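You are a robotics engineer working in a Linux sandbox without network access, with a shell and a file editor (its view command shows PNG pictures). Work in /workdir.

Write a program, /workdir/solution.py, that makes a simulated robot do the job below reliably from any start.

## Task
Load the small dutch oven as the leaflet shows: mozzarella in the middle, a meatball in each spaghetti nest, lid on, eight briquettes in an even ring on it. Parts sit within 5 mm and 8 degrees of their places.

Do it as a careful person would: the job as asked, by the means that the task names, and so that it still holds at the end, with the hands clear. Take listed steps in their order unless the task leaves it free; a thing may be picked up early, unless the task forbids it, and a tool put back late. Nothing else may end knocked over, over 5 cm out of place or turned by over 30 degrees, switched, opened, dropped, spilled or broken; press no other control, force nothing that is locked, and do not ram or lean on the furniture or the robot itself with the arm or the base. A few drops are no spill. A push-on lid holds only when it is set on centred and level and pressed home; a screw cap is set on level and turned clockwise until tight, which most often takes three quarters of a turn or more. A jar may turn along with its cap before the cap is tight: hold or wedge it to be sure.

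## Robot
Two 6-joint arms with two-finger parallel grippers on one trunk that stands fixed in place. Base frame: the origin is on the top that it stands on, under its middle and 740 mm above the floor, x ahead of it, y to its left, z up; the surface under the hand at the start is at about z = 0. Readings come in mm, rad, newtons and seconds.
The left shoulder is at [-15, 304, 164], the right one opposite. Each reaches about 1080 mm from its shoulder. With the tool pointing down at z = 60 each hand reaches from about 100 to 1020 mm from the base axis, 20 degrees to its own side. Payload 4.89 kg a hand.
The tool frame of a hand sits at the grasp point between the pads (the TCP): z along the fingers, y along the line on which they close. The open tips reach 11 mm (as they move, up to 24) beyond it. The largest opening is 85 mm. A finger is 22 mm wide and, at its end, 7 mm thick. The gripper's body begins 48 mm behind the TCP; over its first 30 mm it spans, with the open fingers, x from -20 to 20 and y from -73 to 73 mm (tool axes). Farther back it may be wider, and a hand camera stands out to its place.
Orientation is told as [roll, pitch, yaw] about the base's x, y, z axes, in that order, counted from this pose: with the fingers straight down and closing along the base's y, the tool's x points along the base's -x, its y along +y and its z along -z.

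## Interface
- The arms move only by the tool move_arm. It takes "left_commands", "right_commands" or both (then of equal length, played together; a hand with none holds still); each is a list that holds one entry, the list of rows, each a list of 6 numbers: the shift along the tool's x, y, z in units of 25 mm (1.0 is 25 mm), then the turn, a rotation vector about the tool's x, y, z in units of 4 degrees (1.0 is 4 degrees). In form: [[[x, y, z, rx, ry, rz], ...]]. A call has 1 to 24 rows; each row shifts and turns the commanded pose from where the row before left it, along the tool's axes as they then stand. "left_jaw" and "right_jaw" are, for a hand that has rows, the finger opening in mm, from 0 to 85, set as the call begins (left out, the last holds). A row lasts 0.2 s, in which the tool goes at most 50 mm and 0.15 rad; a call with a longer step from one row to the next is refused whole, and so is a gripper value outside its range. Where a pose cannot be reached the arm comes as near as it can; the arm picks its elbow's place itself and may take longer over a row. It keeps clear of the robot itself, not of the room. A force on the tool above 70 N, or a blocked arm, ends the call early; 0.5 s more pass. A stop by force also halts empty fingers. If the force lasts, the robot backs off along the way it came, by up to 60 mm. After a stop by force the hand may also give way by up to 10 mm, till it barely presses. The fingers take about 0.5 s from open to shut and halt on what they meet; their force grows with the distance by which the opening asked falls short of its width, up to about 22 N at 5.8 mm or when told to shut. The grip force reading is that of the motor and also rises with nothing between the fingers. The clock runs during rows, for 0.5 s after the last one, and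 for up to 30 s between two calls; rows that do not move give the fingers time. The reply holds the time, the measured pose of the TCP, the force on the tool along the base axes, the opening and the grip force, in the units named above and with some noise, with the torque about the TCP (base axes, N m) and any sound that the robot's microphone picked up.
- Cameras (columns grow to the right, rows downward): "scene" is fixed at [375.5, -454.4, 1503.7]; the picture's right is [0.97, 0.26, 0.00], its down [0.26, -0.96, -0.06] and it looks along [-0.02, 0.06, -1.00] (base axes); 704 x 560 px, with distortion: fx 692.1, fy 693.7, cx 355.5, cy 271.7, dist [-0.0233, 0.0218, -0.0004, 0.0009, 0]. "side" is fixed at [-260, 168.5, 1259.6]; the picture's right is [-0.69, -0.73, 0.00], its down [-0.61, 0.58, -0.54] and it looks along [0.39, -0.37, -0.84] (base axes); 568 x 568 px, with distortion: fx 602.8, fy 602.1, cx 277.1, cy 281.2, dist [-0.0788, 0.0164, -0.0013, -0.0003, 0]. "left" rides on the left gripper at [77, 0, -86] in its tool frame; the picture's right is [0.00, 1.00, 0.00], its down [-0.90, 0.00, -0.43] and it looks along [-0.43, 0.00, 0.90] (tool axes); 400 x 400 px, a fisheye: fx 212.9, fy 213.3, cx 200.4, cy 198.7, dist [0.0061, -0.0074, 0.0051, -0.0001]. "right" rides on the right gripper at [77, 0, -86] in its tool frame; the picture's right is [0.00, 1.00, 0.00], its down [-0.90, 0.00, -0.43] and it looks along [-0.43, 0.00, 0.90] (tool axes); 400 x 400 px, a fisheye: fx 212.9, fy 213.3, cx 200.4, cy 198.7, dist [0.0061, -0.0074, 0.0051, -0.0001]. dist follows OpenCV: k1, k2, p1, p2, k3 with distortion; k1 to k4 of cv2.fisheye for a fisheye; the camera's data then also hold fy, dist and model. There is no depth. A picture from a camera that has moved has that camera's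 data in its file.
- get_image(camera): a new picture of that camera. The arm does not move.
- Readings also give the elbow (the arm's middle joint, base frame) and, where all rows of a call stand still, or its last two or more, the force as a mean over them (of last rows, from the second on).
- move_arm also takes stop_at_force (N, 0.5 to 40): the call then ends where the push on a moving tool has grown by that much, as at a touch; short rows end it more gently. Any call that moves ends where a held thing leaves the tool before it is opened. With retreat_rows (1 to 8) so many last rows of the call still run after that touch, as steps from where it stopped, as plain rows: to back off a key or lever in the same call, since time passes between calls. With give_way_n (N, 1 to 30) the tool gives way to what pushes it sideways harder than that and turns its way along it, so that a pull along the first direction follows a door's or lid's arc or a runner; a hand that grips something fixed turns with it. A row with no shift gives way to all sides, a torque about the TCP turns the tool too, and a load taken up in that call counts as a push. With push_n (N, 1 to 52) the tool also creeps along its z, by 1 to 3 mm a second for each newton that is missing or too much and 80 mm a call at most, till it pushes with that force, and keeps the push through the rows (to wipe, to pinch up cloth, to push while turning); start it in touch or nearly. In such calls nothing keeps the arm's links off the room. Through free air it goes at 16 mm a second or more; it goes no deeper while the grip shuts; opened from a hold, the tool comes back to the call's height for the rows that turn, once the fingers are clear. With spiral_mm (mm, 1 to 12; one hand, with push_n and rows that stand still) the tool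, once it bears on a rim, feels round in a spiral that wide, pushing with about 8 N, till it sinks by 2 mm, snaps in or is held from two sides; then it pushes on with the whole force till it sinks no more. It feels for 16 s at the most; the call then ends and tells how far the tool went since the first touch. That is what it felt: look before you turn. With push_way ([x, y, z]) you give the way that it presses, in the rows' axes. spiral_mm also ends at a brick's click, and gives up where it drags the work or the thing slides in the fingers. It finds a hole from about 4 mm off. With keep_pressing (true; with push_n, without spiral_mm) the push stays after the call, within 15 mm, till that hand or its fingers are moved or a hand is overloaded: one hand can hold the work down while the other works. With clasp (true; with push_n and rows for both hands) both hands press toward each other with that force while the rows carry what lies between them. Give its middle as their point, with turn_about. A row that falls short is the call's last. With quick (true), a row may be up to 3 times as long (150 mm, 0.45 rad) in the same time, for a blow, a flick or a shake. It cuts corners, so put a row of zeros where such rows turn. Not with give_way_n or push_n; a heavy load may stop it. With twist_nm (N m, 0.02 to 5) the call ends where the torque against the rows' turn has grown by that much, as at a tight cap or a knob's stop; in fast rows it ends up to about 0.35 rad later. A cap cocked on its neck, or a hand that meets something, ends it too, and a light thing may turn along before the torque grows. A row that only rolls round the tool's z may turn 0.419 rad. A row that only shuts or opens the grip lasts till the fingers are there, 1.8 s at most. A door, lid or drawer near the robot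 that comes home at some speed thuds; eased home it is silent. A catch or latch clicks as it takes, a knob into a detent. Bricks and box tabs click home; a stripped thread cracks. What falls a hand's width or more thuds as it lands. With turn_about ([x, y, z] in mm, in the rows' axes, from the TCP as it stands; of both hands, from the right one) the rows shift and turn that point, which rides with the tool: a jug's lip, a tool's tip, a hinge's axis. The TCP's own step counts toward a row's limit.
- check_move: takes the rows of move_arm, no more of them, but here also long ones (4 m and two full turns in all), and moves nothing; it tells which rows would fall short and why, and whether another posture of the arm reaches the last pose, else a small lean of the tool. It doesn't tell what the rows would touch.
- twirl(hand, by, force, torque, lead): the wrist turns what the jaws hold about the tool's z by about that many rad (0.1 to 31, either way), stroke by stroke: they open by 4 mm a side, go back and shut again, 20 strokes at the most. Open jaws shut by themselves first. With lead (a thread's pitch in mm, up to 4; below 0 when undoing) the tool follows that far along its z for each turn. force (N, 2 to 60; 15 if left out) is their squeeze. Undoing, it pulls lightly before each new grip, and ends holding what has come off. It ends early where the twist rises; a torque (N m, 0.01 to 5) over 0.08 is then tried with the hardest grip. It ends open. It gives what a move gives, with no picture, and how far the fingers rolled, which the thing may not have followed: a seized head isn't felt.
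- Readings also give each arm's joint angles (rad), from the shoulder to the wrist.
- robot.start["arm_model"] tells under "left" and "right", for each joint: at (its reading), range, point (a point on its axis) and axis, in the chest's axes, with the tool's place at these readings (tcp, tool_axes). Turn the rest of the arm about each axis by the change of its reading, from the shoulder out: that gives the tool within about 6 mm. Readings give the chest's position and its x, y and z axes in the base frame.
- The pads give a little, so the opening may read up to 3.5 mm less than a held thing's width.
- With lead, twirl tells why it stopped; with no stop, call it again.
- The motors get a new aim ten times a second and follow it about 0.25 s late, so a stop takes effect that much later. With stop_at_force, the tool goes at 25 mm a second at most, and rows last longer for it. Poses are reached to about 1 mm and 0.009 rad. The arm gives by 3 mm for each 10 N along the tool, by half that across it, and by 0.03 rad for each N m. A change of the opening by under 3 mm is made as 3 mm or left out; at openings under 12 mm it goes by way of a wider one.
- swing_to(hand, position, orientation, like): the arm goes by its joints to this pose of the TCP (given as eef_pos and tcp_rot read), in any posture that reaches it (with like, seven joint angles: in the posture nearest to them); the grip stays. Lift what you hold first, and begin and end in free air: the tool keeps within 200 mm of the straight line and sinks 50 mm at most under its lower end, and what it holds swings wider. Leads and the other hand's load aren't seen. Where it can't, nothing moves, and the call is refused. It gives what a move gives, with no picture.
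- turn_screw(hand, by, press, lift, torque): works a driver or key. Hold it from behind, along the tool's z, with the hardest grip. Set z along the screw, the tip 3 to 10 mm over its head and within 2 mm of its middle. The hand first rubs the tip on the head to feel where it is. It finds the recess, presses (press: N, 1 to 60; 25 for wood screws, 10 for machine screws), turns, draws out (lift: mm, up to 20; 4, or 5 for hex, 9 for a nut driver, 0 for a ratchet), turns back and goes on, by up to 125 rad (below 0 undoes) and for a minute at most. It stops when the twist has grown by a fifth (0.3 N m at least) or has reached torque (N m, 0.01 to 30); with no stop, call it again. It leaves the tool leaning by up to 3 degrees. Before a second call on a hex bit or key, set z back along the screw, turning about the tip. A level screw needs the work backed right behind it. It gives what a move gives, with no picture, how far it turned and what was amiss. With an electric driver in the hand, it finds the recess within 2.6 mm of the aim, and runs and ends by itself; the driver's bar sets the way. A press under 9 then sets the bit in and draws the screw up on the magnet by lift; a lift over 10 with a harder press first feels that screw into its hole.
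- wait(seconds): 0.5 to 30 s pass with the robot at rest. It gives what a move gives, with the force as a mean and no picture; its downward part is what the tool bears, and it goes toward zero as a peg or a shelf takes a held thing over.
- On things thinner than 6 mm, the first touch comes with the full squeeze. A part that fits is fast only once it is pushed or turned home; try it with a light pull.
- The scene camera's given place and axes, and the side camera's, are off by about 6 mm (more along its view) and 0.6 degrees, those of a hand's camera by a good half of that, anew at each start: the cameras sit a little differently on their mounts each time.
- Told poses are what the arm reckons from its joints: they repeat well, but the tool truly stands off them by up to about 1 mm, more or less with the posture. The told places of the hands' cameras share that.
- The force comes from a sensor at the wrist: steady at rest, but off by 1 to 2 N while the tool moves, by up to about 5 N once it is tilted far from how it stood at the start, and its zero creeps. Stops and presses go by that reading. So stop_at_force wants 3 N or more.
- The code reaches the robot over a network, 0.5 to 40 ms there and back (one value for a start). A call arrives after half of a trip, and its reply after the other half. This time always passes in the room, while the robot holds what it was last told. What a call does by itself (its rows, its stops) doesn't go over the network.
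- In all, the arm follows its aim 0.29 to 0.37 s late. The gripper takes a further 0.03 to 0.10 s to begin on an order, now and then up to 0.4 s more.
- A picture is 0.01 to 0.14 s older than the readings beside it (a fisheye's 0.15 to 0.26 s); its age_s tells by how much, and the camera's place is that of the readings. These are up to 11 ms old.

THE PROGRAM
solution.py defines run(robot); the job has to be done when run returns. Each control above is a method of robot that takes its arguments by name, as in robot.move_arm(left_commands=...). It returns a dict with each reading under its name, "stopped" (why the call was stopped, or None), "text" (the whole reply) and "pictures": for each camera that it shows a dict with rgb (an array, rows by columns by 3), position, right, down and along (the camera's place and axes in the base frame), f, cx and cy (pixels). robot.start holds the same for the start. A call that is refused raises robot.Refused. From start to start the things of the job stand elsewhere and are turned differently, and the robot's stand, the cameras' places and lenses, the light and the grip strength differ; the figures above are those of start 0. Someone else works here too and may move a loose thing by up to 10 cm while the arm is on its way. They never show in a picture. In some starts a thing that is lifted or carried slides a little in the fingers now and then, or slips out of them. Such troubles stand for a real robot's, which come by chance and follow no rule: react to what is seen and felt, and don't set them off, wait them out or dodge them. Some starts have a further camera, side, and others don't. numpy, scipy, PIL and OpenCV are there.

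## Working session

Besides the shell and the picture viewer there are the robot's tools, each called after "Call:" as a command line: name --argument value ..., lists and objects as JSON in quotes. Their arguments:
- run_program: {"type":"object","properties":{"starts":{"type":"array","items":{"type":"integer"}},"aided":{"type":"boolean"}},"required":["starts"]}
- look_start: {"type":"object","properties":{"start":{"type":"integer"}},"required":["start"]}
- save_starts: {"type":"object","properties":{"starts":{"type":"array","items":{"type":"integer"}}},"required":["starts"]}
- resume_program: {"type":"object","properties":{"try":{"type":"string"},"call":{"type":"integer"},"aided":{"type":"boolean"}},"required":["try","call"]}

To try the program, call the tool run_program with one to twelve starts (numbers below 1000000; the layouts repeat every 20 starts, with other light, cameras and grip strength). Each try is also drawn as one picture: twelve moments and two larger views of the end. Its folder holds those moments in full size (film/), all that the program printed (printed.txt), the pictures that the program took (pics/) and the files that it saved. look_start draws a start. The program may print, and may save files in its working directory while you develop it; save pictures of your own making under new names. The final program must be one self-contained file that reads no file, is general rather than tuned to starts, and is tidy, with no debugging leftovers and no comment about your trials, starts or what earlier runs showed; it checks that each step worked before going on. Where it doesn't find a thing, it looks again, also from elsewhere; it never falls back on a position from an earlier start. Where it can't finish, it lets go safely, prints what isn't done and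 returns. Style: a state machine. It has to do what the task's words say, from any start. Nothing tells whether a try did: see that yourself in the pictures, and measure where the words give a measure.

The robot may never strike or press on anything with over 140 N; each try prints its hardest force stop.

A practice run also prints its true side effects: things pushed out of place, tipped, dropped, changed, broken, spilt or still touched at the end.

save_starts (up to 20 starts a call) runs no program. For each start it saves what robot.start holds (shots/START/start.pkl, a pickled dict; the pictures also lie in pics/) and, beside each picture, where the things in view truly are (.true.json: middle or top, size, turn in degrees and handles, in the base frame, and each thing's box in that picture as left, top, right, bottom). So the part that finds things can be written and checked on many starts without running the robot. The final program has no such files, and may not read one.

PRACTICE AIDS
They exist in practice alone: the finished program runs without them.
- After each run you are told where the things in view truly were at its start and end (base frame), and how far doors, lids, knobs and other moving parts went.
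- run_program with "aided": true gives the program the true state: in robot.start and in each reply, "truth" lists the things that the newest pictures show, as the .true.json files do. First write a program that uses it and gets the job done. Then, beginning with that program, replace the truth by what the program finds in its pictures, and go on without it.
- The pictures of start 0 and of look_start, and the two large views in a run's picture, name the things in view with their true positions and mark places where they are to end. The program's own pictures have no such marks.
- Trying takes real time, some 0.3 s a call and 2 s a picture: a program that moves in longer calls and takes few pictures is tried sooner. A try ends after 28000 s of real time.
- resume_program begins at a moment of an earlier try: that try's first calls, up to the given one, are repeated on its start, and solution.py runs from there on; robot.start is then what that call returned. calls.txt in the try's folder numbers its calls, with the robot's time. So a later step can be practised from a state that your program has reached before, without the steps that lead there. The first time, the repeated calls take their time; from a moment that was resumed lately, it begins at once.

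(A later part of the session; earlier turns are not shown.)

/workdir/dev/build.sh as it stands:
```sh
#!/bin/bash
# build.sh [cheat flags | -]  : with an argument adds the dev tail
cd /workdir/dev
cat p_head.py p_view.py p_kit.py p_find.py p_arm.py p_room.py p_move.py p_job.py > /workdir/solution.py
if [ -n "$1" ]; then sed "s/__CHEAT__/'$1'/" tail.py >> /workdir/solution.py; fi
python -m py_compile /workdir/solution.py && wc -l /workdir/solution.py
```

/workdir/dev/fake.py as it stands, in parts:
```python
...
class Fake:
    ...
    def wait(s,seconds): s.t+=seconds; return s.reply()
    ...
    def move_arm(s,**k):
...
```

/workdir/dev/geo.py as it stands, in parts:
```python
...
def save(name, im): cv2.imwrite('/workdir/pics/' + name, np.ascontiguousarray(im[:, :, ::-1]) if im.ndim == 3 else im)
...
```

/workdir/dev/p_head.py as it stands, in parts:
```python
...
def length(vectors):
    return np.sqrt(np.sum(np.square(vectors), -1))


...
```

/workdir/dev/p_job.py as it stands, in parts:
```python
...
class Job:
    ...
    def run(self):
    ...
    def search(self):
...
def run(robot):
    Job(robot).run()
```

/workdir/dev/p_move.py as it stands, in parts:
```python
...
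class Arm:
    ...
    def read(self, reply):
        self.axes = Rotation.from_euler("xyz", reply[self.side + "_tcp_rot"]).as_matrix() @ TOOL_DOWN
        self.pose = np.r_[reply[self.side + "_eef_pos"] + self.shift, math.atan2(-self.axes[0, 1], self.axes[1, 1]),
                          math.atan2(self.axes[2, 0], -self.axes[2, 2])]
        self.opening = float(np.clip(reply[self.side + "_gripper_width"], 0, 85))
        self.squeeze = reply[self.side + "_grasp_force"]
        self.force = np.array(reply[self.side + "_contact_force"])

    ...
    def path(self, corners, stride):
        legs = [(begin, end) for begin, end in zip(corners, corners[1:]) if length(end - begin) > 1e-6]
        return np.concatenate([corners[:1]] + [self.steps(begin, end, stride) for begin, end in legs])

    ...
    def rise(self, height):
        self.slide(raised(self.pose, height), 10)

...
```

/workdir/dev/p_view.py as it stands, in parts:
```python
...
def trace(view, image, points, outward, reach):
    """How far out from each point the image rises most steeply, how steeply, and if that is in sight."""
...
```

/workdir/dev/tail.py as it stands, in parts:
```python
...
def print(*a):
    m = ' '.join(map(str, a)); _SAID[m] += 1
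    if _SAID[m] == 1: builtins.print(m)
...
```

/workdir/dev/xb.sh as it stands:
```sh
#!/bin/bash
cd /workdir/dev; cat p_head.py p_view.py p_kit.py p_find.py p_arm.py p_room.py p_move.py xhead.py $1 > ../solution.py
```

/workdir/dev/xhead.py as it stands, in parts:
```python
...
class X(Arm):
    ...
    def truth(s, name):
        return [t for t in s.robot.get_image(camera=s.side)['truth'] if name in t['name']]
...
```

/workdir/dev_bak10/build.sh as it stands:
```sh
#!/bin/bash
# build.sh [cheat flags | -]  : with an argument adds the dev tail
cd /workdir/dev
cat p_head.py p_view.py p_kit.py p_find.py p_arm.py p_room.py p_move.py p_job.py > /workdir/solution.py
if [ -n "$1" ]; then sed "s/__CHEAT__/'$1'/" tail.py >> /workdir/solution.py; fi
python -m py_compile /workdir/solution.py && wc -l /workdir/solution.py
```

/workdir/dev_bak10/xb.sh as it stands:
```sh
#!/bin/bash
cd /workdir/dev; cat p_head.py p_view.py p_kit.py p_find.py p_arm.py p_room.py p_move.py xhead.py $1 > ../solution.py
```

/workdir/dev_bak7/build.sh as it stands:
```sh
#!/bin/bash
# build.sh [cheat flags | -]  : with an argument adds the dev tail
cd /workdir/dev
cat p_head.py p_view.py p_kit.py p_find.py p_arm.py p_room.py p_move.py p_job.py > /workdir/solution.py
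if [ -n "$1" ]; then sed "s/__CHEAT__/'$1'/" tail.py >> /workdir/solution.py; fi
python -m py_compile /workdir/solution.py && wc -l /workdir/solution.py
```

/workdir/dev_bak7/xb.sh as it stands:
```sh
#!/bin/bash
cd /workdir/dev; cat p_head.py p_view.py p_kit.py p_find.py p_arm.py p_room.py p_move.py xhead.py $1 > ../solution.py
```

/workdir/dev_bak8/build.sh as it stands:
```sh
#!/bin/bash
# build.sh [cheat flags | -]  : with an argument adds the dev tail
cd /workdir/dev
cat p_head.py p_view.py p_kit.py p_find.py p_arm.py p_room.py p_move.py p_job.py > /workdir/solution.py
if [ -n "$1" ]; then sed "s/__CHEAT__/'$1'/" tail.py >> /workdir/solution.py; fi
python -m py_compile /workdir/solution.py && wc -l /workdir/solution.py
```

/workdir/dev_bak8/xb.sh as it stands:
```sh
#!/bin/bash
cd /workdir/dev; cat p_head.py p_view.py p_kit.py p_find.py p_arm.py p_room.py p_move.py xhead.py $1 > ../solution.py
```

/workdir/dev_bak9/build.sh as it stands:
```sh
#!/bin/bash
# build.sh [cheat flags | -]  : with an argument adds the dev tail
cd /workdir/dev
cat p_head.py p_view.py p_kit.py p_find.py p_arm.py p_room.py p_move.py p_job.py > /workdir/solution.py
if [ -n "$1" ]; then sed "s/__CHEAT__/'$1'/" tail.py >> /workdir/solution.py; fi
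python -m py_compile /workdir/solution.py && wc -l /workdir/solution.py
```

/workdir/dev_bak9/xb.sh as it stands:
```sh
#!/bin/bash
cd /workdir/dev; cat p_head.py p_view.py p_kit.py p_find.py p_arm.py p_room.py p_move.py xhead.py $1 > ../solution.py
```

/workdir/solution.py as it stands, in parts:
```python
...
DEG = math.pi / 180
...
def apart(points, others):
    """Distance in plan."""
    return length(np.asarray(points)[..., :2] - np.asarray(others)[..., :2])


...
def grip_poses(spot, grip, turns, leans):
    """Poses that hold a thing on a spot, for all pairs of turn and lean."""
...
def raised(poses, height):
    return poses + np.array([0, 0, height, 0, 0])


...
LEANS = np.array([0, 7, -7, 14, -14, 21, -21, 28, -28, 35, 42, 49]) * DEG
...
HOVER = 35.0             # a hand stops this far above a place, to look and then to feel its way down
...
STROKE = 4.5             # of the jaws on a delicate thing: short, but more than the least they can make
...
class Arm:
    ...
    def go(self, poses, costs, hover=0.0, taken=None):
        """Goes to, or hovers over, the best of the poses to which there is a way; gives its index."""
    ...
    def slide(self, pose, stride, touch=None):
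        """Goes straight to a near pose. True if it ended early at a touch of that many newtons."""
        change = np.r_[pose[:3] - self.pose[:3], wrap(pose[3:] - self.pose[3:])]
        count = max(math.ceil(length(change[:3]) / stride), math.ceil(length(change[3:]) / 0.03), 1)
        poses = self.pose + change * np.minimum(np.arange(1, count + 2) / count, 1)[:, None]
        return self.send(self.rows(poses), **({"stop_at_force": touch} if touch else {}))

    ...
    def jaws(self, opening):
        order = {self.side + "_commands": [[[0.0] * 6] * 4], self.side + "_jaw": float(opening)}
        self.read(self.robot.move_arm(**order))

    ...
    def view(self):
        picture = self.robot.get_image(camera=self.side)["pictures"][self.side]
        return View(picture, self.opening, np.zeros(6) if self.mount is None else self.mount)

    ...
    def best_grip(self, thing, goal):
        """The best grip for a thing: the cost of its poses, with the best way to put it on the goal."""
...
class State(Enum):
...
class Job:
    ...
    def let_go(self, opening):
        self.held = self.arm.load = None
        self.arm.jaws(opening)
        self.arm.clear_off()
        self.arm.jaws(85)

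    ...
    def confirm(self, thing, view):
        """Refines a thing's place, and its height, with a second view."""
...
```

```bash
cd /workdir/runs; python - <<'E'
import glob,re,collections
R=collections.OrderedDict()
for f in sorted(glob.glob('0*_start*/trace.txt')):
    L=open(f).read().split('\n'); run=f.split('/')[0]
    for i,l in enumerate(L):
        if l.startswith('PICK') and l.endswith('nest'):
            j=i+1; js=[]; snag=''
            while j<len(L) and not re.match('[A-Z]',L[j]):
                m=re.search(r'jaw ([\d.]+).* w ([\d.]+) g ([\d.]+)(.*)',L[j])
                if m: js.append((float(m[1]),float(m[2]),float(m[3]),m[4].strip()[:0]+('!' if m[4].strip() else '')))
                if 'SNAG' in L[j]: snag='S:'+L[j].strip()[5:][-22:]
                j+=1
            if j<len(L) and L[j].startswith('PLACE'):
                j+=1
                while j<len(L) and not re.match('[A-Z]',L[j]):
                    if 'SNAG' in L[j]: snag='P:'+L[j].strip()[5:][:50][-24:]
                    j+=1
            if len(js)>1: R.setdefault(run[:3],[]).append((run[9:],js[-1],snag))
for r,v in R.items():
    if int(r)>33: break
    print(r,len(v),'asks',sorted({x[1][0] for x in v}))
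    print('   ',' '.join('%.0f%s%s'%(x[1][2],x[1][3],'('+x[0]+x[2]+')' if x[2] else '') for x in v))
E
grep -A14 "^PICK.*nest" 032_start86/trace.txt | grep "jaw\|SNAG\|PICK" | cut -c1-170; ls 032_start86; tail -3 032_start86/printed.txt
```

```text
011 5 asks [49.5]
    5 3(13P:nd): the held thing left) 4 3 6
012 23 asks [49.5]
    5 3 6 5 5 3(13P:d): the held thing left ) 3 4 1!(13S:s now the measured one) 4(13P:d): the held thing left ) 3 5 2(17S:s now the measured one) 2!(17S:s now the measured one) 3 6 7 5 5 5 8 4 8
013 29 asks [42.0, 46.5, 48.0]
    10 5 8 8 7 8 7 6 4(26P:and): the held thing lef) 6 7 4 11 4 5 7 3 7 6 22 21(36S:ingers missed the nest) 20(36S:ingers missed the nest) 15(36S:ingers missed the nest) 15(36S:ingers missed the nest) 20(36S:ingers missed the nest) 14(36S:ingers missed the nest) 19(36S:ingers missed the nest) 15(36S:ingers missed the nest) 22(36P:is no longer in the hand)
014 37 asks [47.0]
    8 7 9 9 8 7 7 12 10 5 10 6 7 6 9 10 8 11 4 12 8 7 7 9 10 13 8 8 9 11 8 8 12 12 14 10 10
015 27 asks [47.0]
    10 7 12 6 3 9 6 4 9 6 10 12 10 4 12 9 6 11 8 7 8 6 10 7 6 5 10
025 31 asks [47.0]
    5 10 13 5 10 10 4 4(46S:s now the measured one) 4 6 13 8 10 9 7 9 9 6 11 11 4 8 5 8 8 5 11 6 10 5 14
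031 20 asks [47.0]
    10 12 11 12 13 14 6 14 7 4 9 6 6 13 14 13 8 14 7 11
032 34 asks [47.0]
    15 14 9 8 6 4 6 14 7 8 12 10 8 7 5 6!(86S:ingers missed the nest) 12 1!(86S:ingers missed the nest) 14 0!(86S:ingers missed the nest) 2!(86S:ingers missed the nest) 6 8 4 11 11 6 8 10 11 11 14 10 12
PICK t=94 call=58 right nest
      59 jaw 63.00 [ 255.  -213.7   96.8] F [0.2 0.  0.5] w 63.2 g 0.1  
      65 jaw 47.00 [ 281.8 -259.7   35.3] F [-0.6  0.   1.2] w 48.0 g 6.1 stopped in row 4 (right hand): the held thing left the tool; the comma 
   SNAG the fingers missed the nest
      67 jaw 53.00 [ 281.8 -259.7   35.4] F [-0.2 -0.3  0. ] w 52.8 g 0.0  
PICK t=125 call=78 right nest
      79 jaw 63.00 [ 233.7 -132.8   94.4] F [ 0.1 -0.4  0.1] w 62.8 g 0.0  
      85 jaw 47.00 [ 260.3 -181.3   35.7] F [ 0.4 -0.6  0.3] w 50.4 g 12.1  
      92 jaw 57.50 [ 378.6 -498.2   65. ] F [ 0.5 -0.1  0.3] w 57.6 g 0.1  
PICK t=164 call=100 right nest
      101 jaw 63.00 [253.3 -48.   96.1] F [ 0.  -0.5  0. ] w 63.2 g 0.2  
      107 jaw 47.00 [ 240.8 -105.    34.8] F [0.4 0.  1.4] w 47.6 g 0.6 stopped in row 4 (right hand): the held thing left the tool; the comma 
   SNAG the fingers missed the nest
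      112 jaw 52.60 [ 240.8 -105.    34.9] F [ 0.2 -0.2  0.3] w 52.4 g 0.2  
PICK t=205 call=124 right nest
      125 jaw 63.00 [ 252.3 -212.6   96.3] F [ 0.4 -0.1  0.3] w 63.2 g 0.1  
      131 jaw 47.00 [ 283.7 -261.2   34.2] F [ 0.3 -0.3  0.8] w 50.1 g 13.6  
      138 jaw 57.50 [ 300.1 -456.5   64.5] F [ 0.6 -0.2  0. ] w 57.6 g 0.2  
PICK t=246 call=146 right nest
      147 jaw 63.00 [ 181.9 -101.4   95.5] F [ 0.6 -0.4 -0.2] w 63.2 g 0.1  
      153 jaw 47.00 [ 238.5 -101.3   35.8] F [ 0.1 -0.1  0.5] w 46.8 g 0.3 stopped in row 4 (right hand): the held thing left the tool; the comma 
   SNAG the fingers missed the nest
      158 jaw 52.20 [ 238.5 -101.3   35.7] F [ 0.5 -0.1  0.2] w 52.4 g 0.2  
PICK t=319 call=190 left nest
      191 jaw 63.00 [268.  -52.8  96.7] F [-0.1  0.7  0.3] w 63.2 g 0.2  
      197 jaw 47.00 [ 244.2 -107.3   28.4] F [ 0.2 -0.3  1.6] w 47.6 g 1.5 stopped in row 4 (left hand): the held thing left the tool; the comman 
   SNAG the fingers missed the nest
      202 jaw 52.60 [ 244.2 -107.3   28.4] F [0.  0.1 0.7] w 53.2 g 0.1  
PICK t=362 call=214 left nest
      215 jaw 63.00 [ 277.3 -140.4   92.4] F [-0.2  0.2  0.4] w 63.2 g 0.0  
      222 jaw 47.00 [246.2 -97.4  31.7] F [-0.3 -1.2  1.4] w 49.1 g 5.7  
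calls.txt
film
film.png
log.pkl
pics
printed.txt
solution.py
trace.txt
place: the lid met something above its place
The oven is loaded.
time 985 calls 581 pics 109 cpu 97 snags 5 retries {1: 2, 2: 2, 3: 3, 7: 2, 14: 2} repeats [4]
```

```bash
cd /workdir/dev; cp ../solution.py /workdir/solution_049.py
cat > x10.py <<'E'


np.set_printoptions(precision=1, suppress=True, linewidth=200)
def ladder(arm, top=8.0):
    out, ask = [], 53.5
    while ask > 45:
        arm.jaws(ask + STROKE)
        r = arm.robot.move_arm(**{arm.side + '_commands': [[[0.] * 6] * 4], arm.side + '_jaw': float(ask)})
        arm.read(arm.robot.wait(seconds=0.5)); f = (arm.squeeze + r[arm.side + '_grasp_force']) / 2
        if f > 0.3 or out: out.append(('%.1f:' % ask if not out else '') + '%.1f' % f + ('!' if r['stopped'] else '') + ('S' if 'ound' in r['text'] else ''))
        if r['stopped'] or f > top: break
        ask -= 0.5
    return ' '.join(out)
class XJ(Job):
    n = 0
    def open_step(self): return 1
    def pick(self):
        arm, thing = self.arm, self.thing
        cost, takes, grip = arm.best_grip(thing, self.goal)
        arm.jaws(grip.opened)
        turn, lean = np.unravel_index(arm.go(takes, cost, HOVER, thing), cost.shape)
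        self.confirm(thing, arm.view())
        pose = grip_poses(thing, grip, grip.turns, LEANS)[turn, lean]
        arm.slide(raised(pose, 22), 5, touch=5); arm.slide(pose, 2.5, touch=5)
        res = ladder(arm)
        print('n%d lean %.0f: %s' % (self.n, LEANS[lean] / DEG, res))
        self.let_go(60); self.used.append(thing.place); self.n += 1
        return State.END if self.n >= 3 else State.APPROACH
    used = []
    def spares(self): return [t for t in Job.spares(self) if all(apart(t.place, p) > 20 for p in self.used)]
def run(robot): XJ(robot).run()
E
./build.sh; cat x10.py >> ../solution.py; python -m py_compile ../solution.py
```

```text
1640 /workdir/solution.py
```

Call:
run_program --starts '[86,142,136,140,119,116]' --aided true

```text
start 86: the program ran to its end; ended at 268 s after 182 calls; force stops 0; side effects: none; picture: runs/050_start86/film.png
truly, at the start (base frame, mm): small oven lid middle [236.0, -814.0, 26.0], turned 116.0 degrees; mozzarella piece middle [167.0, -115.0, 15.0], turned 106.0 degrees; spaghetti nest middle [237.0, -104.0, 17.0], turned -74.0 degrees; frozen meatball middle [184.0, -173.0, 18.0], turned -74.0 degrees; spaghetti nest middle [259.0, -183.0, 17.0], turned -4.0 degrees; frozen meatball middle [200.0, -231.0, 18.0], turned 26.0 degrees; spaghetti nest middle [281.0, -262.0, 17.0], turned 66.0 degrees; frozen meatball middle [216.0, -288.0, 18.0], turned 126.0 degrees; quick-light briquette middle [418.0, -85.0, 17.0], turned -89.0 degrees; quick-light briquette middle [418.0, -153.0, 17.0], turned -85.0 degrees; quick-light briquette middle [418.0, -221.0, 17.0], turned -92.0 degrees; quick-light briquette middle [417.0, -289.0, 17.0], turned -95.0 degrees; quick-light briquette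 middle [486.0, -85.0, 17.0], turned -97.0 degrees; quick-light briquette middle [486.0, -153.0, 17.0], turned -96.0 degrees; quick-light briquette middle [486.0, -221.0, 17.0], turned -91.0 degrees; quick-light briquette middle [485.0, -289.0, 17.0], turned -97.0 degrees
truly, at the end (base frame, mm): small oven lid middle [236.0, -814.0, 26.0], turned 116.0 degrees; mozzarella piece middle [167.0, -115.0, 15.0], turned 106.0 degrees; spaghetti nest middle [238.0, -102.0, 17.0], turned -73.0 degrees; frozen meatball middle [184.0, -173.0, 18.0], turned -74.0 degrees; spaghetti nest middle [261.0, -182.0, 17.0], turned -7.0 degrees; frozen meatball middle [200.0, -231.0, 18.0], turned 26.0 degrees; spaghetti nest middle [281.0, -263.0, 17.0], turned 67.0 degrees; frozen meatball middle [216.0, -288.0, 18.0], turned 126.0 degrees; quick-light briquette middle [418.0, -85.0, 17.0], turned -89.0 degrees; quick-light briquette middle [418.0, -153.0, 17.0], turned -85.0 degrees; quick-light briquette middle [418.0, -221.0, 17.0], turned -92.0 degrees; quick-light briquette middle [417.0, -289.0, 17.0], turned -95.0 degrees; quick-light briquette middle [486.0, -85.0, 17.0], turned -97.0 degrees; quick-light briquette middle [486.0, -153.0, 17.0], turned -96.0 degrees; quick-light briquette middle [486.0, -221.0, 17.0], turned -91.0 degrees; quick-light briquette middle [485.0, -289.0, 17.0], turned -97.0 degrees
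n0 lean 7: 50.5:0.6 0.2 0.6 3.5 2.3 3.5 5.8 5.0 2.6!
n1 lean 0: 53.0:0.5 0.0 0.1 0.1 0.8 2.0 2.7 2.5 6.5 4.8 5.6 6.7 5.0 4.9 6.4 7.4
n2 lean 0: 51.5:0.6 0.1 1.2 2.0 2.9 0.8!

start 142: the program ran to its end; ended at 252 s after 173 calls; force stops 0; side effects: none; picture: runs/050_start142/film.png
truly, at the start (base frame, mm): small oven lid middle [259.0, -828.0, 26.0], turned 150.0 degrees; mozzarella piece middle [225.0, -105.0, 15.0], turned 74.0 degrees; spaghetti nest middle [290.0, -132.0, 17.0], turned -106.0 degrees; frozen meatball middle [208.0, -163.0, 18.0], turned -106.0 degrees; spaghetti nest middle [268.0, -211.0, 17.0], turned -36.0 degrees; frozen meatball middle [192.0, -221.0, 18.0], turned -6.0 degrees; spaghetti nest middle [246.0, -290.0, 17.0], turned 34.0 degrees; frozen meatball middle [176.0, -279.0, 18.0], turned 94.0 degrees; quick-light briquette middle [439.0, -105.0, 17.0], turned -96.0 degrees; quick-light briquette middle [431.0, -173.0, 17.0], turned -92.0 degrees; quick-light briquette middle [422.0, -240.0, 17.0], turned -99.0 degrees; quick-light briquette middle [413.0, -307.0, 17.0], turned -102.0 degrees; quick-light briquette middle [507.0, -114.0, 17.0], turned -104.0 degrees; quick-light briquette middle [498.0, -181.0, 17.0], turned -103.0 degrees; quick-light briquette middle [489.0, -249.0, 17.0], turned -98.0 degrees; quick-light briquette middle [481.0, -316.0, 17.0], turned -104.0 degrees
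truly, at the end (base frame, mm): small oven lid middle [259.0, -828.0, 26.0], turned 150.0 degrees; mozzarella piece middle [225.0, -105.0, 15.0], turned 74.0 degrees; spaghetti nest middle [290.0, -131.0, 17.0], turned -105.0 degrees; frozen meatball middle [238.0, -150.0, 18.0], turned -104.0 degrees; spaghetti nest middle [270.0, -211.0, 17.0], turned -34.0 degrees; frozen meatball middle [192.0, -221.0, 18.0], turned -6.0 degrees; spaghetti nest middle [247.0, -291.0, 17.0], turned 33.0 degrees; frozen meatball middle [177.0, -279.0, 18.0], turned 94.0 degrees; quick-light briquette middle [439.0, -105.0, 17.0], turned -96.0 degrees; quick-light briquette middle [431.0, -173.0, 17.0], turned -92.0 degrees; quick-light briquette middle [422.0, -240.0, 17.0], turned -99.0 degrees; quick-light briquette middle [413.0, -307.0, 17.0], turned -102.0 degrees; quick-light briquette middle [507.0, -114.0, 17.0], turned -104.0 degrees; quick-light briquette middle [498.0, -181.0, 17.0], turned -103.0 degrees; quick-light briquette middle [489.0, -249.0, 17.0], turned -98.0 degrees; quick-light briquette middle [481.0, -316.0, 17.0], turned -104.0 degrees
  return _methods._mean(a, axis=axis, dtype=dtype,
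  ret = ret.dtype.type(ret / rcount)
n0 lean 7: 51.5:0.4 0.2 0.9 3.0 3.4 3.2 2.9!
n1 lean 0: 51.5:0.8 0.3 2.1 2.6 3.2 5.2 4.7 6.5 7.3 7.5 10.1
n2 lean 14: 52.0:0.9 1.8 2.8 3.4 3.8 5.8 6.6 7.0 7.2 9.7

start 136: the program ran to its end; ended at 202 s after 130 calls; force stops 0; side effects: none; picture: runs/050_start136/film.png
truly, at the start (base frame, mm): small oven lid middle [290.0, -481.0, 26.0], turned -159.0 degrees; mozzarella piece middle [159.0, 192.0, 15.0], turned 87.0 degrees; spaghetti nest middle [229.0, 180.0, 17.0], turned -93.0 degrees; frozen meatball middle [156.0, 132.0, 18.0], turned -93.0 degrees; spaghetti nest middle [224.0, 98.0, 17.0], turned -23.0 degrees; frozen meatball middle [152.0, 72.0, 18.0], turned 7.0 degrees; spaghetti nest middle [219.0, 16.0, 17.0], turned 47.0 degrees; frozen meatball middle [149.0, 12.0, 18.0], turned 107.0 degrees; quick-light briquette middle [416.0, 202.0, 17.0], turned -84.0 degrees; quick-light briquette middle [422.0, 134.0, 17.0], turned -80.0 degrees; quick-light briquette middle [428.0, 66.0, 17.0], turned -87.0 degrees; quick-light briquette middle [434.0, -2.0, 17.0], turned -90.0 degrees; quick-light briquette middle [484.0, 207.0, 17.0], turned -92.0 degrees; quick-light briquette middle [489.0, 140.0, 17.0], turned -91.0 degrees; quick-light briquette middle [495.0, 72.0, 17.0], turned -86.0 degrees; quick-light briquette middle [501.0, 4.0, 17.0], turned -92.0 degrees
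truly, at the end (base frame, mm): small oven lid middle [290.0, -481.0, 26.0], turned -159.0 degrees; mozzarella piece middle [159.0, 192.0, 15.0], turned 87.0 degrees; spaghetti nest middle [228.0, 181.0, 17.0], turned -94.0 degrees; frozen meatball middle [156.0, 132.0, 18.0], turned -93.0 degrees; spaghetti nest middle [224.0, 98.0, 17.0], turned -24.0 degrees; frozen meatball middle [152.0, 72.0, 18.0], turned 7.0 degrees; spaghetti nest middle [219.0, 15.0, 17.0], turned 46.0 degrees; frozen meatball middle [149.0, 12.0, 18.0], turned 107.0 degrees; quick-light briquette middle [416.0, 202.0, 17.0], turned -84.0 degrees; quick-light briquette middle [422.0, 134.0, 17.0], turned -80.0 degrees; quick-light briquette middle [428.0, 66.0, 17.0], turned -87.0 degrees; quick-light briquette middle [434.0, -2.0, 17.0], turned -90.0 degrees; quick-light briquette middle [484.0, 207.0, 17.0], turned -92.0 degrees; quick-light briquette middle [489.0, 140.0, 17.0], turned -91.0 degrees; quick-light briquette middle [495.0, 72.0, 17.0], turned -86.0 degrees; quick-light briquette middle [501.0, 4.0, 17.0], turned -92.0 degrees
n0 lean 0: 52.5:0.6 0.1 1.2 1.6 2.3 2.6 1.3!
n1 lean 0: 52.5:0.9 0.8 3.5!
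n2 lean -14: 53.5:1.0 0.2 0.9 1.6 2.0 3.1 5.0 4.3 5.0 7.8 8.8

start 140: the program ran to its end; ended at 212 s after 140 calls; force stops 0; side effects: none; picture: runs/050_start140/film.png
truly, at the start (base frame, mm): small oven lid middle [244.0, -683.0, 26.0], turned 104.0 degrees; mozzarella piece middle [240.0, -7.0, 15.0], turned 65.0 degrees; spaghetti nest middle [300.0, -44.0, 17.0], turned -115.0 degrees; frozen meatball middle [214.0, -61.0, 18.0], turned -115.0 degrees; spaghetti nest middle [265.0, -118.0, 17.0], turned -45.0 degrees; frozen meatball middle [188.0, -116.0, 18.0], turned -15.0 degrees; spaghetti nest middle [230.0, -193.0, 17.0], turned 25.0 degrees; frozen meatball middle [163.0, -170.0, 18.0], turned 85.0 degrees; quick-light briquette middle [436.0, -4.0, 17.0], turned -83.0 degrees; quick-light briquette middle [443.0, -72.0, 17.0], turned -79.0 degrees; quick-light briquette middle [450.0, -140.0, 17.0], turned -86.0 degrees; quick-light briquette middle [457.0, -207.0, 17.0], turned -89.0 degrees; quick-light briquette middle [504.0, 3.0, 17.0], turned -91.0 degrees; quick-light briquette middle [511.0, -65.0, 17.0], turned -90.0 degrees; quick-light briquette middle [517.0, -133.0, 17.0], turned -85.0 degrees; quick-light briquette middle [524.0, -200.0, 17.0], turned -91.0 degrees
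truly, at the end (base frame, mm): small oven lid middle [244.0, -683.0, 26.0], turned 104.0 degrees; mozzarella piece middle [240.0, -7.0, 15.0], turned 65.0 degrees; spaghetti nest middle [301.0, -44.0, 17.0], turned -116.0 degrees; frozen meatball middle [214.0, -61.0, 18.0], turned -115.0 degrees; spaghetti nest middle [266.0, -119.0, 17.0], turned -46.0 degrees; frozen meatball middle [188.0, -116.0, 18.0], turned -15.0 degrees; spaghetti nest middle [230.0, -193.0, 17.0], turned 26.0 degrees; frozen meatball middle [163.0, -170.0, 18.0], turned 85.0 degrees; quick-light briquette middle [436.0, -4.0, 17.0], turned -83.0 degrees; quick-light briquette middle [443.0, -72.0, 17.0], turned -79.0 degrees; quick-light briquette middle [450.0, -140.0, 17.0], turned -86.0 degrees; quick-light briquette middle [457.0, -207.0, 17.0], turned -89.0 degrees; quick-light briquette middle [504.0, 3.0, 17.0], turned -91.0 degrees; quick-light briquette middle [511.0, -65.0, 17.0], turned -90.0 degrees; quick-light briquette middle [517.0, -133.0, 17.0], turned -85.0 degrees; quick-light briquette middle [524.0, -200.0, 17.0], turned -91.0 degrees
n0 lean 7: 53.0:0.4 0.1 0.8 1.6 2.7 3.0 1.4!
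n1 lean 0: 51.5:1.0 0.5 1.3 2.2 2.8 0.1!
n2 lean 0: 51.5:1.0 0.6 1.6 2.1 2.3 2.5!

start 119: the program ran to its end; ended at 301 s after 187 calls; force stops 0; side effects: none; picture: runs/050_start119/film.png
truly, at the start (base frame, mm): small oven lid middle [348.0, -413.0, 26.0], turned -116.0 degrees; mozzarella piece middle [185.0, 286.0, 15.0], turned 98.0 degrees; spaghetti nest middle [255.0, 288.0, 17.0], turned -82.0 degrees; frozen meatball middle [193.0, 226.0, 18.0], turned -82.0 degrees; spaghetti nest middle [267.0, 207.0, 17.0], turned -12.0 degrees; frozen meatball middle [202.0, 167.0, 18.0], turned 18.0 degrees; spaghetti nest middle [279.0, 125.0, 17.0], turned 58.0 degrees; frozen meatball middle [211.0, 107.0, 18.0], turned 118.0 degrees; quick-light briquette middle [410.0, 285.0, 17.0], turned -85.0 degrees; quick-light briquette middle [415.0, 218.0, 17.0], turned -81.0 degrees; quick-light briquette middle [420.0, 150.0, 17.0], turned -88.0 degrees; quick-light briquette middle [425.0, 82.0, 17.0], turned -91.0 degrees; quick-light briquette middle [478.0, 290.0, 17.0], turned -93.0 degrees; quick-light briquette middle [483.0, 222.0, 17.0], turned -92.0 degrees; quick-light briquette middle [488.0, 155.0, 17.0], turned -87.0 degrees; quick-light briquette middle [492.0, 87.0, 17.0], turned -93.0 degrees
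truly, at the end (base frame, mm): small oven lid middle [348.0, -413.0, 26.0], turned -116.0 degrees; mozzarella piece middle [185.0, 286.0, 15.0], turned 98.0 degrees; spaghetti nest middle [255.0, 288.0, 17.0], turned -83.0 degrees; frozen meatball middle [193.0, 226.0, 18.0], turned -82.0 degrees; spaghetti nest middle [267.0, 206.0, 17.0], turned -12.0 degrees; frozen meatball middle [202.0, 167.0, 18.0], turned 18.0 degrees; spaghetti nest middle [279.0, 126.0, 17.0], turned 59.0 degrees; frozen meatball middle [211.0, 107.0, 18.0], turned 118.0 degrees; quick-light briquette middle [410.0, 285.0, 17.0], turned -85.0 degrees; quick-light briquette middle [415.0, 218.0, 17.0], turned -81.0 degrees; quick-light briquette middle [420.0, 150.0, 17.0], turned -88.0 degrees; quick-light briquette middle [425.0, 82.0, 17.0], turned -91.0 degrees; quick-light briquette middle [478.0, 290.0, 17.0], turned -93.0 degrees; quick-light briquette middle [483.0, 222.0, 17.0], turned -92.0 degrees; quick-light briquette middle [488.0, 155.0, 17.0], turned -87.0 degrees; quick-light briquette middle [492.0, 87.0, 17.0], turned -93.0 degrees
n0 lean 0: 51.0:0.6 1.8 2.4 2.9 0.1!
n1 lean -14: 50.0:1.3 2.2 3.1 3.0 5.5 4.5 5.8 8.4
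n2 lean 14: 53.5:0.6 0.0 1.2 2.1 2.8 3.0 3.2 4.8 5.9 6.4 7.2 8.8

start 116: the program ran to its end; ended at 193 s after 124 calls; force stops 0; side effects: none; picture: runs/050_start116/film.png
truly, at the start (base frame, mm): small oven lid middle [290.0, -481.0, 26.0], turned -159.0 degrees; mozzarella piece middle [159.0, 192.0, 15.0], turned 87.0 degrees; spaghetti nest middle [229.0, 180.0, 17.0], turned -93.0 degrees; frozen meatball middle [156.0, 132.0, 18.0], turned -93.0 degrees; spaghetti nest middle [224.0, 98.0, 17.0], turned -23.0 degrees; frozen meatball middle [152.0, 72.0, 18.0], turned 7.0 degrees; spaghetti nest middle [219.0, 16.0, 17.0], turned 47.0 degrees; frozen meatball middle [149.0, 12.0, 18.0], turned 107.0 degrees; quick-light briquette middle [416.0, 201.0, 17.0], turned -84.0 degrees; quick-light briquette middle [422.0, 134.0, 17.0], turned -80.0 degrees; quick-light briquette middle [428.0, 66.0, 17.0], turned -87.0 degrees; quick-light briquette middle [434.0, -2.0, 17.0], turned -90.0 degrees; quick-light briquette middle [484.0, 207.0, 17.0], turned -92.0 degrees; quick-light briquette middle [490.0, 139.0, 17.0], turned -91.0 degrees; quick-light briquette middle [495.0, 72.0, 17.0], turned -86.0 degrees; quick-light briquette middle [501.0, 4.0, 17.0], turned -92.0 degrees
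truly, at the end (base frame, mm): small oven lid middle [290.0, -481.0, 26.0], turned -159.0 degrees; mozzarella piece middle [159.0, 192.0, 15.0], turned 87.0 degrees; spaghetti nest middle [229.0, 180.0, 17.0], turned -94.0 degrees; frozen meatball middle [156.0, 132.0, 18.0], turned -93.0 degrees; spaghetti nest middle [224.0, 98.0, 17.0], turned -23.0 degrees; frozen meatball middle [152.0, 72.0, 18.0], turned 7.0 degrees; spaghetti nest middle [219.0, 15.0, 17.0], turned 46.0 degrees; frozen meatball middle [149.0, 12.0, 18.0], turned 107.0 degrees; quick-light briquette middle [416.0, 201.0, 17.0], turned -84.0 degrees; quick-light briquette middle [422.0, 134.0, 17.0], turned -80.0 degrees; quick-light briquette middle [428.0, 66.0, 17.0], turned -87.0 degrees; quick-light briquette middle [434.0, -2.0, 17.0], turned -90.0 degrees; quick-light briquette middle [484.0, 207.0, 17.0], turned -92.0 degrees; quick-light briquette middle [490.0, 139.0, 17.0], turned -91.0 degrees; quick-light briquette middle [495.0, 72.0, 17.0], turned -86.0 degrees; quick-light briquette middle [501.0, 4.0, 17.0], turned -92.0 degrees
n0 lean 0: 52.0:0.4 0.9 1.6 2.3 4.1 3.6 4.2 5.2 7.2 8.2
n1 lean 0: 53.0:1.0 0.8 0.5 1.4!
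n2 lean -14: 53.5:0.8 0.3 1.2 1.7 0.1!
```

```bash
cd /workdir/dev
grep -n "" ../runs/050_start140/calls.txt | awk '{print $1,$4}' | cut -d: -f2 | sed -n 20,140p | awk '{printf "%s%s ",$1,substr($2,1,1)}'; echo; grep -n -i "dent\|collaps" ../runs/03[34]*/printed.txt | head -3; cat x2.py | head -40
```

```text
20c 21m 22m 23g 24m 25c 26m 27g 28m 29m 30m 31m 32w 33m 34m 35w 36m 37m 38w 39m 40m 41w 42m 43m 44w 45m 46m 47w 48m 49m 50w 51m 52m 53w 54m 55m 56m 57c 58m 59g 60m 61c 62m 63g 64m 65m 66m 67m 68w 69m 70m 71w 72m 73m 74w 75m 76m 77w 78m 79m 80w 81m 82m 83w 84m 85m 86w 87m 88m 89w 90m 91m 92w 93m 94m 95w 96m 97m 98m 99c 100m 101g 102m 103c 104m 105g 106m 107m 108m 109m 110w 111m 112m 113w 114m 115m 116w 117m 118m 119w 120m 121m 122w 123m 124m 125w 126m 127m 128w 129m 130m 131w 132m 133m 134w 135m 136m 137w 138m 139m 140m 

def run(robot):
    a = Mover(robot, 'right'); b = Mover(robot, 'left')
    b.sweep(430, -210, 300, -100, 0, quiet=True); b.pic()
    for reach, high in [(140, 380), (250, 380), (480, 380), (620, 350), (780, 250), (380, 450)]:
        pol = a.chain.to_polar(a.pose()); pol[0] = -44 * DEG
        p = a.chain.from_polar(pol); a.sweep(*p[:3], p[3] / DEG, 0, step=15, quiet=True)
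        pol[1:] = [reach, high, 0, 0]; pol[0] = -50 * DEG if reach > 600 else pol[0]
        p = a.chain.from_polar(pol); a.sweep(*p[:3], p[3] / DEG, 0, step=15, quiet=True)
        for k in range(50):
            P = np.array([pol - [i * 0.2 * DEG, 0, 0, 0, 0] for i in range(1, 6)]); pol = P[-1]
            rows, a.p, a.R = a.rows(a.chain.from_polar(P)); a.p = a.p.copy()
            r = robot.move_arm(right_commands=[rows]); a.take(r)
            if r['stopped'] or 'leant' in r['text']: break
        if r['stopped']: a.p, a.R = a.mp.copy(), a.mR.copy()
        print('RESULT', reach, high, (np.array(r['right_joint angles'][:2]) / DEG).round(1), r['text'].split('\n')[-3:] if r['stopped'] or 'leant' in r['text'] else 'free')
        b.pic(str(a.r['right_joint angles'][:2]))
    pol[0] = -44 * DEG; p = a.chain.from_polar(pol); a.sweep(*p[:3], p[3] / DEG, 0, step=15, quiet=True)
```

```bash
cd /workdir/dev; cat > x11.py <<'E'

def run(robot):
    side = 'right'
    a = X(robot, side); home = a.pose.copy()
    def tr():
        t = min(a.truth('nest'), key=lambda t: length(np.array(t['centre']) - a.pose[:3]))
        return 'c %s tilt %s yaw %s size %s' % (((np.array(t['centre']) - a.pose[:3]) @ a.axes).round(1), t['tilt'], t['yaw'], t.get('size'))
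    def jaw(ask, n=4):
        r = robot.move_arm(**{side + '_commands': [[[0.] * 6] * n], side + '_jaw': float(ask)}); a.read(r)
        s = '%.1f>%.1f/%.1f%s' % (ask, a.opening, a.squeeze, '!' if r['stopped'] else '')
        a.read(robot.wait(seconds=0.5)); return s + ' (%.1f/%.1f Fz %.1f)' % (a.opening, a.squeeze, a.force[2]), bool(r['stopped'])
    print(home, tr())
    for ask in np.arange(51.5, 44.9, -0.5):
        jaw(ask + 4.5); s, st = jaw(ask); print(s, tr() if st else '')
    a.rise(20); print('lifted', a.squeeze, tr()); a.slide(home, 2.5); print(jaw(63)[0], tr())
    for ask in (50, 49, 48, 47, 47, 47):
        s, st = jaw(ask); a.rise(15); print(s, 'lifted', a.squeeze, tr()); a.slide(home, 2.5); jaw(63)
    a.rise(30)
E
./xb.sh x11.py
```

```text
(no output)
```

Call:
resume_program --try "050_start140" --call 65 --aided true

```text
start 140: the program ran to its end; ended at 237 s after 109 calls; force stops 0; side effects: pasta nest broken; picture: runs/051_start140/film.png
truly, at the start (base frame, mm): small oven lid middle [244.0, -683.0, 26.0], turned 104.0 degrees; mozzarella piece middle [240.0, -7.0, 15.0], turned 65.0 degrees; spaghetti nest middle [300.0, -44.0, 17.0], turned -115.0 degrees; frozen meatball middle [214.0, -61.0, 18.0], turned -115.0 degrees; spaghetti nest middle [265.0, -118.0, 17.0], turned -45.0 degrees; frozen meatball middle [188.0, -116.0, 18.0], turned -15.0 degrees; spaghetti nest middle [230.0, -193.0, 17.0], turned 25.0 degrees; frozen meatball middle [163.0, -170.0, 18.0], turned 85.0 degrees; quick-light briquette middle [436.0, -4.0, 17.0], turned -83.0 degrees; quick-light briquette middle [443.0, -72.0, 17.0], turned -79.0 degrees; quick-light briquette middle [450.0, -140.0, 17.0], turned -86.0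 degrees; quick-light briquette middle [457.0, -207.0, 17.0], turned -89.0 degrees; quick-light briquette middle [504.0, 3.0, 17.0], turned -91.0 degrees; quick-light briquette middle [511.0, -65.0, 17.0], turned -90.0 degrees; quick-light briquette middle [517.0, -133.0, 17.0], turned -85.0 degrees; quick-light briquette middle [524.0, -200.0, 17.0], turned -91.0 degrees
truly, at the end (base frame, mm): small oven lid middle [244.0, -683.0, 26.0], turned 104.0 degrees; mozzarella piece middle [240.0, -7.0, 15.0], turned 65.0 degrees; spaghetti nest middle [300.0, -44.0, 17.0], turned -115.0 degrees; frozen meatball middle [214.0, -61.0, 18.0], turned -115.0 degrees; spaghetti nest middle [266.0, -120.0, 17.0], turned -46.0 degrees; frozen meatball middle [188.0, -116.0, 18.0], turned -15.0 degrees; spaghetti nest middle [230.0, -193.0, 17.0], turned 26.0 degrees; frozen meatball middle [163.0, -170.0, 18.0], turned 85.0 degrees; quick-light briquette middle [436.0, -4.0, 17.0], turned -83.0 degrees; quick-light briquette middle [443.0, -72.0, 17.0], turned -79.0 degrees; quick-light briquette middle [450.0, -140.0, 17.0], turned -86.0 degrees; quick-light briquette middle [457.0, -207.0, 17.0], turned -89.0 degrees; quick-light briquette middle [504.0, 3.0, 17.0], turned -91.0 degrees; quick-light briquette middle [511.0, -65.0, 17.0], turned -90.0 degrees; quick-light briquette middle [517.0, -133.0, 17.0], turned -85.0 degrees; quick-light briquette middle [524.0, -200.0, 17.0], turned -91.0 degrees
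[ 266.3 -119.3   31.     1.1    0. ] c [-0.5  1.8 14. ] tilt 0 yaw -45.0 size [54.0, 54.0, 26.0]
51.5>51.7/0.8 (51.7/1.1 Fz 0.5) 
51.0>51.7/0.6 (51.7/0.7 Fz 0.7) 
50.5>51.3/2.1 (51.3/1.9 Fz 0.7) 
50.0>50.7/1.8 (50.7/2.0 Fz 0.8) 
49.5>50.3/2.5 (50.3/3.4 Fz 1.1) 
49.0>50.3/3.1 (50.3/3.4 Fz 1.0) 
48.5>49.0/0.1! (49.0/0.1 Fz 0.0) c [ 0.2 -0.2 14.1] tilt 0 yaw -46.0 size [54.0, 54.0, 26.0]
48.0>48.3/1.0 (48.3/1.8 Fz 0.6) 
47.5>47.9/2.0 (47.9/2.2 Fz 0.6) 
47.0>47.9/3.0 (47.9/3.0 Fz 0.8) 
46.5>47.6/3.5 (47.6/3.1 Fz 0.8) 
46.0>46.9/1.2! (47.3/2.9 Fz 0.5) c [ 0.8  0.4 14.1] tilt 0 yaw -46.0 size [54.0, 54.0, 26.0]
45.5>46.9/3.8 (46.9/3.2 Fz 1.3) 
45.0>46.2/5.4 (46.2/5.7 Fz 1.8) 
lifted 5.5 c [ 0.2 -0.  14.2] tilt 0 yaw -46.0 size [54.0, 54.0, 26.0]
63.0>62.9/0.1 (62.9/0.0 Fz 0.3) c [ 0.5 -0.4 14.5] tilt 0 yaw -46.0 size [54.0, 54.0, 26.0]
50.0>50.0/0.1 (50.0/0.1 Fz 0.4) lifted 0.1 c [ 0.1 -0.8 29.5] tilt 0 yaw -46.0 size [54.0, 54.0, 26.0]
49.0>49.0/0.0 (49.0/0.1 Fz 0.4) lifted 0.0 c [ 0.1 -0.7 28.7] tilt 0 yaw -46.0 size [54.0, 54.0, 26.0]
48.0>48.3/0.8 (47.9/0.2 Fz 0.3) lifted 0.5 c [ 1.2  0.4 14.4] tilt 0 yaw -46.0 size [54.0, 54.0, 26.0]
47.0>47.6/0.8 (47.6/1.4 Fz 0.4) lifted 1.2 c [ 1.2  0.3 14.1] tilt 0 yaw -46.0 size [54.0, 54.0, 26.0]
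47.0>47.9/1.3 (47.9/1.3 Fz 0.8) lifted 1.0 c [ 1.1 -0.3 13.7] tilt 0 yaw -46.0 size [54.0, 54.0, 26.0]
47.0>47.6/1.6 (47.6/1.8 Fz 1.1) lifted 2.5 c [ 0.9  0.4 14.1] tilt 0 yaw -46.0 size [54.0, 54.0, 26.0]
```

```bash
cd /workdir/dev
cat > t73.py <<'E'
from lib import *
import re
# ladder data
Y={86:[(237,-104,-74),(259,-183,-4),(281,-262,66)],142:[(290,-132,-106),(268,-211,-36),(246,-290,34)],136:[(229,180,-93),(224,98,-23),(219,16,47)],140:[(300,-44,-115),(265,-118,-45),(230,-193,25)],119:[(255,288,-82),(267,207,-12),(279,125,58)]}
Y[116]=Y[136]
out=[]
for s,N in Y.items():
    res=[l for l in open(f'/workdir/runs/050_start{s}/printed.txt') if re.match('n\d',l)]
    P=[]
    for f in sorted(glob.glob(f'/workdir/runs/050_start{s}/pics/*t.json')):
        d=json.load(open(f))
        if 'true' in f: continue
        if d['position'][2]<185 and not os.path.basename(f).startswith('000'):
            r=np.array(d['right']); yaw=math.atan2(r[1],r[0]); 
            tilt=math.atan2(.43,.9); z=-np.array(d['down'])*math.sin(tilt)+np.array(d['along'])*math.cos(tilt); x=-np.array(d['down'])*math.cos(tilt)-np.array(d['along'])*math.sin(tilt)
            tcp=np.array(d['position'])-77*x+86*z
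            n=min(N,key=lambda n:apart(n,tcp))
            if apart(n,tcp)<12 and tcp[2]<80: P.append((yaw/DEG-n[2])%180)
    for p,r in zip(P,res): out.append((p%45,p,s,r.strip()))
for o in sorted(out): print('%4.0f %4.0f'%o[:2],o[2],o[3])
# ask-47 era
rows=[]
for f in sorted(glob.glob('/workdir/runs/0[123]*_start*/trace.txt')):
    run=f.split('/')[-2]
    if not os.path.exists(f[:-9]+'log.pkl'): continue
    T=open(f).read()
    if 'jaw 47.00' not in T: continue
    L=pickle.load(open(f[:-9]+'log.pkl','rb'))
    for m in re.finditer(r'PICK[^\n]*nest\n(?:[ ][^\n]*\n)*?    pic (\d+) [^\n]*\n(?:[ ][^\n]*\n)*? +\d+ jaw 47.00 \[([^\]]*)\][^\n]* w ([\d.]+) g ([\d.]+)([^\n]*)',T):
        l=L[int(m[1])]; p=np.array(m[2].split(),float)
        ts=[t for t in l['truth'] or [] if 'nest' in t['name']]
        if not ts: continue
        t=min(ts,key=lambda t:apart(np.array(t['centre']),p))
        rows.append(((l['pose'][3]/DEG+90-t['yaw'])%180,l['pose'][4]/DEG,float(m[3]),float(m[4]),bool(m[5].strip())))
rows=np.array(rows); print(len(rows))
for a in range(0,180,10):
    r=rows[(rows[:,0]>=a)&(rows[:,0]<a+10)]; print(a,' '.join('%.0f%s'%(x[3],'!'*int(x[4])) for x in sorted(r,key=lambda x:x[0])))
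E
python t73.py 2>&1 | grep -v Warn
```

```text
  res=[l for l in open(f'/workdir/runs/050_start{s}/printed.txt') if re.match('n\d',l)]
   3   93 136 n2 lean -14: 53.5:1.0 0.2 0.9 1.6 2.0 3.1 5.0 4.3 5.0 7.8 8.8
   3   93 116 n2 lean -14: 53.5:0.8 0.3 1.2 1.7 0.1!
   7  142 119 n2 lean 14: 53.5:0.6 0.0 1.2 2.1 2.8 3.0 3.2 4.8 5.9 6.4 7.2 8.8
   8   98 116 n1 lean 0: 53.0:1.0 0.8 0.5 1.4!
   8   98 136 n1 lean 0: 52.5:0.9 0.8 3.5!
  11  101 142 n2 lean 14: 52.0:0.9 1.8 2.8 3.4 3.8 5.8 6.6 7.0 7.2 9.7
  13   13 136 n0 lean 0: 52.5:0.6 0.1 1.2 1.6 2.3 2.6 1.3!
  13   13 116 n0 lean 0: 52.0:0.4 0.9 1.6 2.3 4.1 3.6 4.2 5.2 7.2 8.2
  15   15 140 n1 lean 0: 51.5:1.0 0.5 1.3 2.2 2.8 0.1!
  17   17 119 n0 lean 0: 51.0:0.6 1.8 2.4 2.9 0.1!
  19   19 86 n1 lean 0: 53.0:0.5 0.0 0.1 0.1 0.8 2.0 2.7 2.5 6.5 4.8 5.6 6.7 5.0 4.9 6.4 7.4
  21   21 142 n0 lean 7: 51.5:0.4 0.2 0.9 3.0 3.4 3.2 2.9!
  24   69 86 n0 lean 7: 50.5:0.6 0.2 0.6 3.5 2.3 3.5 5.8 5.0 2.6!
  25  115 140 n2 lean 0: 51.5:1.0 0.6 1.6 2.1 2.3 2.5!
  27   27 119 n1 lean -14: 50.0:1.3 2.2 3.1 3.0 5.5 4.5 5.8 8.4
  29  119 86 n2 lean 0: 51.5:0.6 0.1 1.2 2.0 2.9 0.8!
  31  121 142 n1 lean 0: 51.5:0.8 0.3 2.1 2.6 3.2 5.2 4.7 6.5 7.3 7.5 10.1
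  35   80 140 n0 lean 7: 53.0:0.4 0.1 0.8 1.6 2.7 3.0 1.4!
85
0 11 15 12 13 6 10 11
10 6 8 5 6 4
20 4 4 0! 5 7 4 7 7
30 6 9 10
40 8 12 11 14
50 9 11
60 4 6! 4 4
70 5 5
80 8 9 14 14
90 13 14 12 10 12 14 10
100 11 6 7 8 6
110 5 2! 7 1! 6
120 6 8 8 13 10 11
130 14
140 9 8 8
150 8 6 5 6
160 9 10 10
170 8 12 14 11 10 11 14 13 10 13 14 11
```

```bash
cd /workdir/dev; ls ../runs/051_start140/pics/*.png | xargs -n1 basename | tr '\n' ' '; python - <<'E'
from lib import *
fs=sorted(glob.glob('/workdir/runs/051_start140/pics/*right.png'))
fs=[f for f in fs if not os.path.basename(f).startswith('000')]
ims=[]
for f in fs[-11:][:6]+fs[-2:]:
    im=cv2.imread(f)[:,:,::-1][170:330,120:280]
    im=cv2.resize(im,(300,300),interpolation=cv2.INTER_CUBIC); cv2.putText(im,os.path.basename(f)[:3],(4,16),0,0.6,(0,0,255),2); ims.append(im)
save('o72.png',np.vstack([np.hstack(ims[:4]),np.hstack(ims[4:8])]))
E
```

```text
083_right.png 118_right.png 142_right.png 153_right.png 158_right.png 162_right.png 170_right.png 178_right.png 186_right.png 193_right.png 201_right.png 
```

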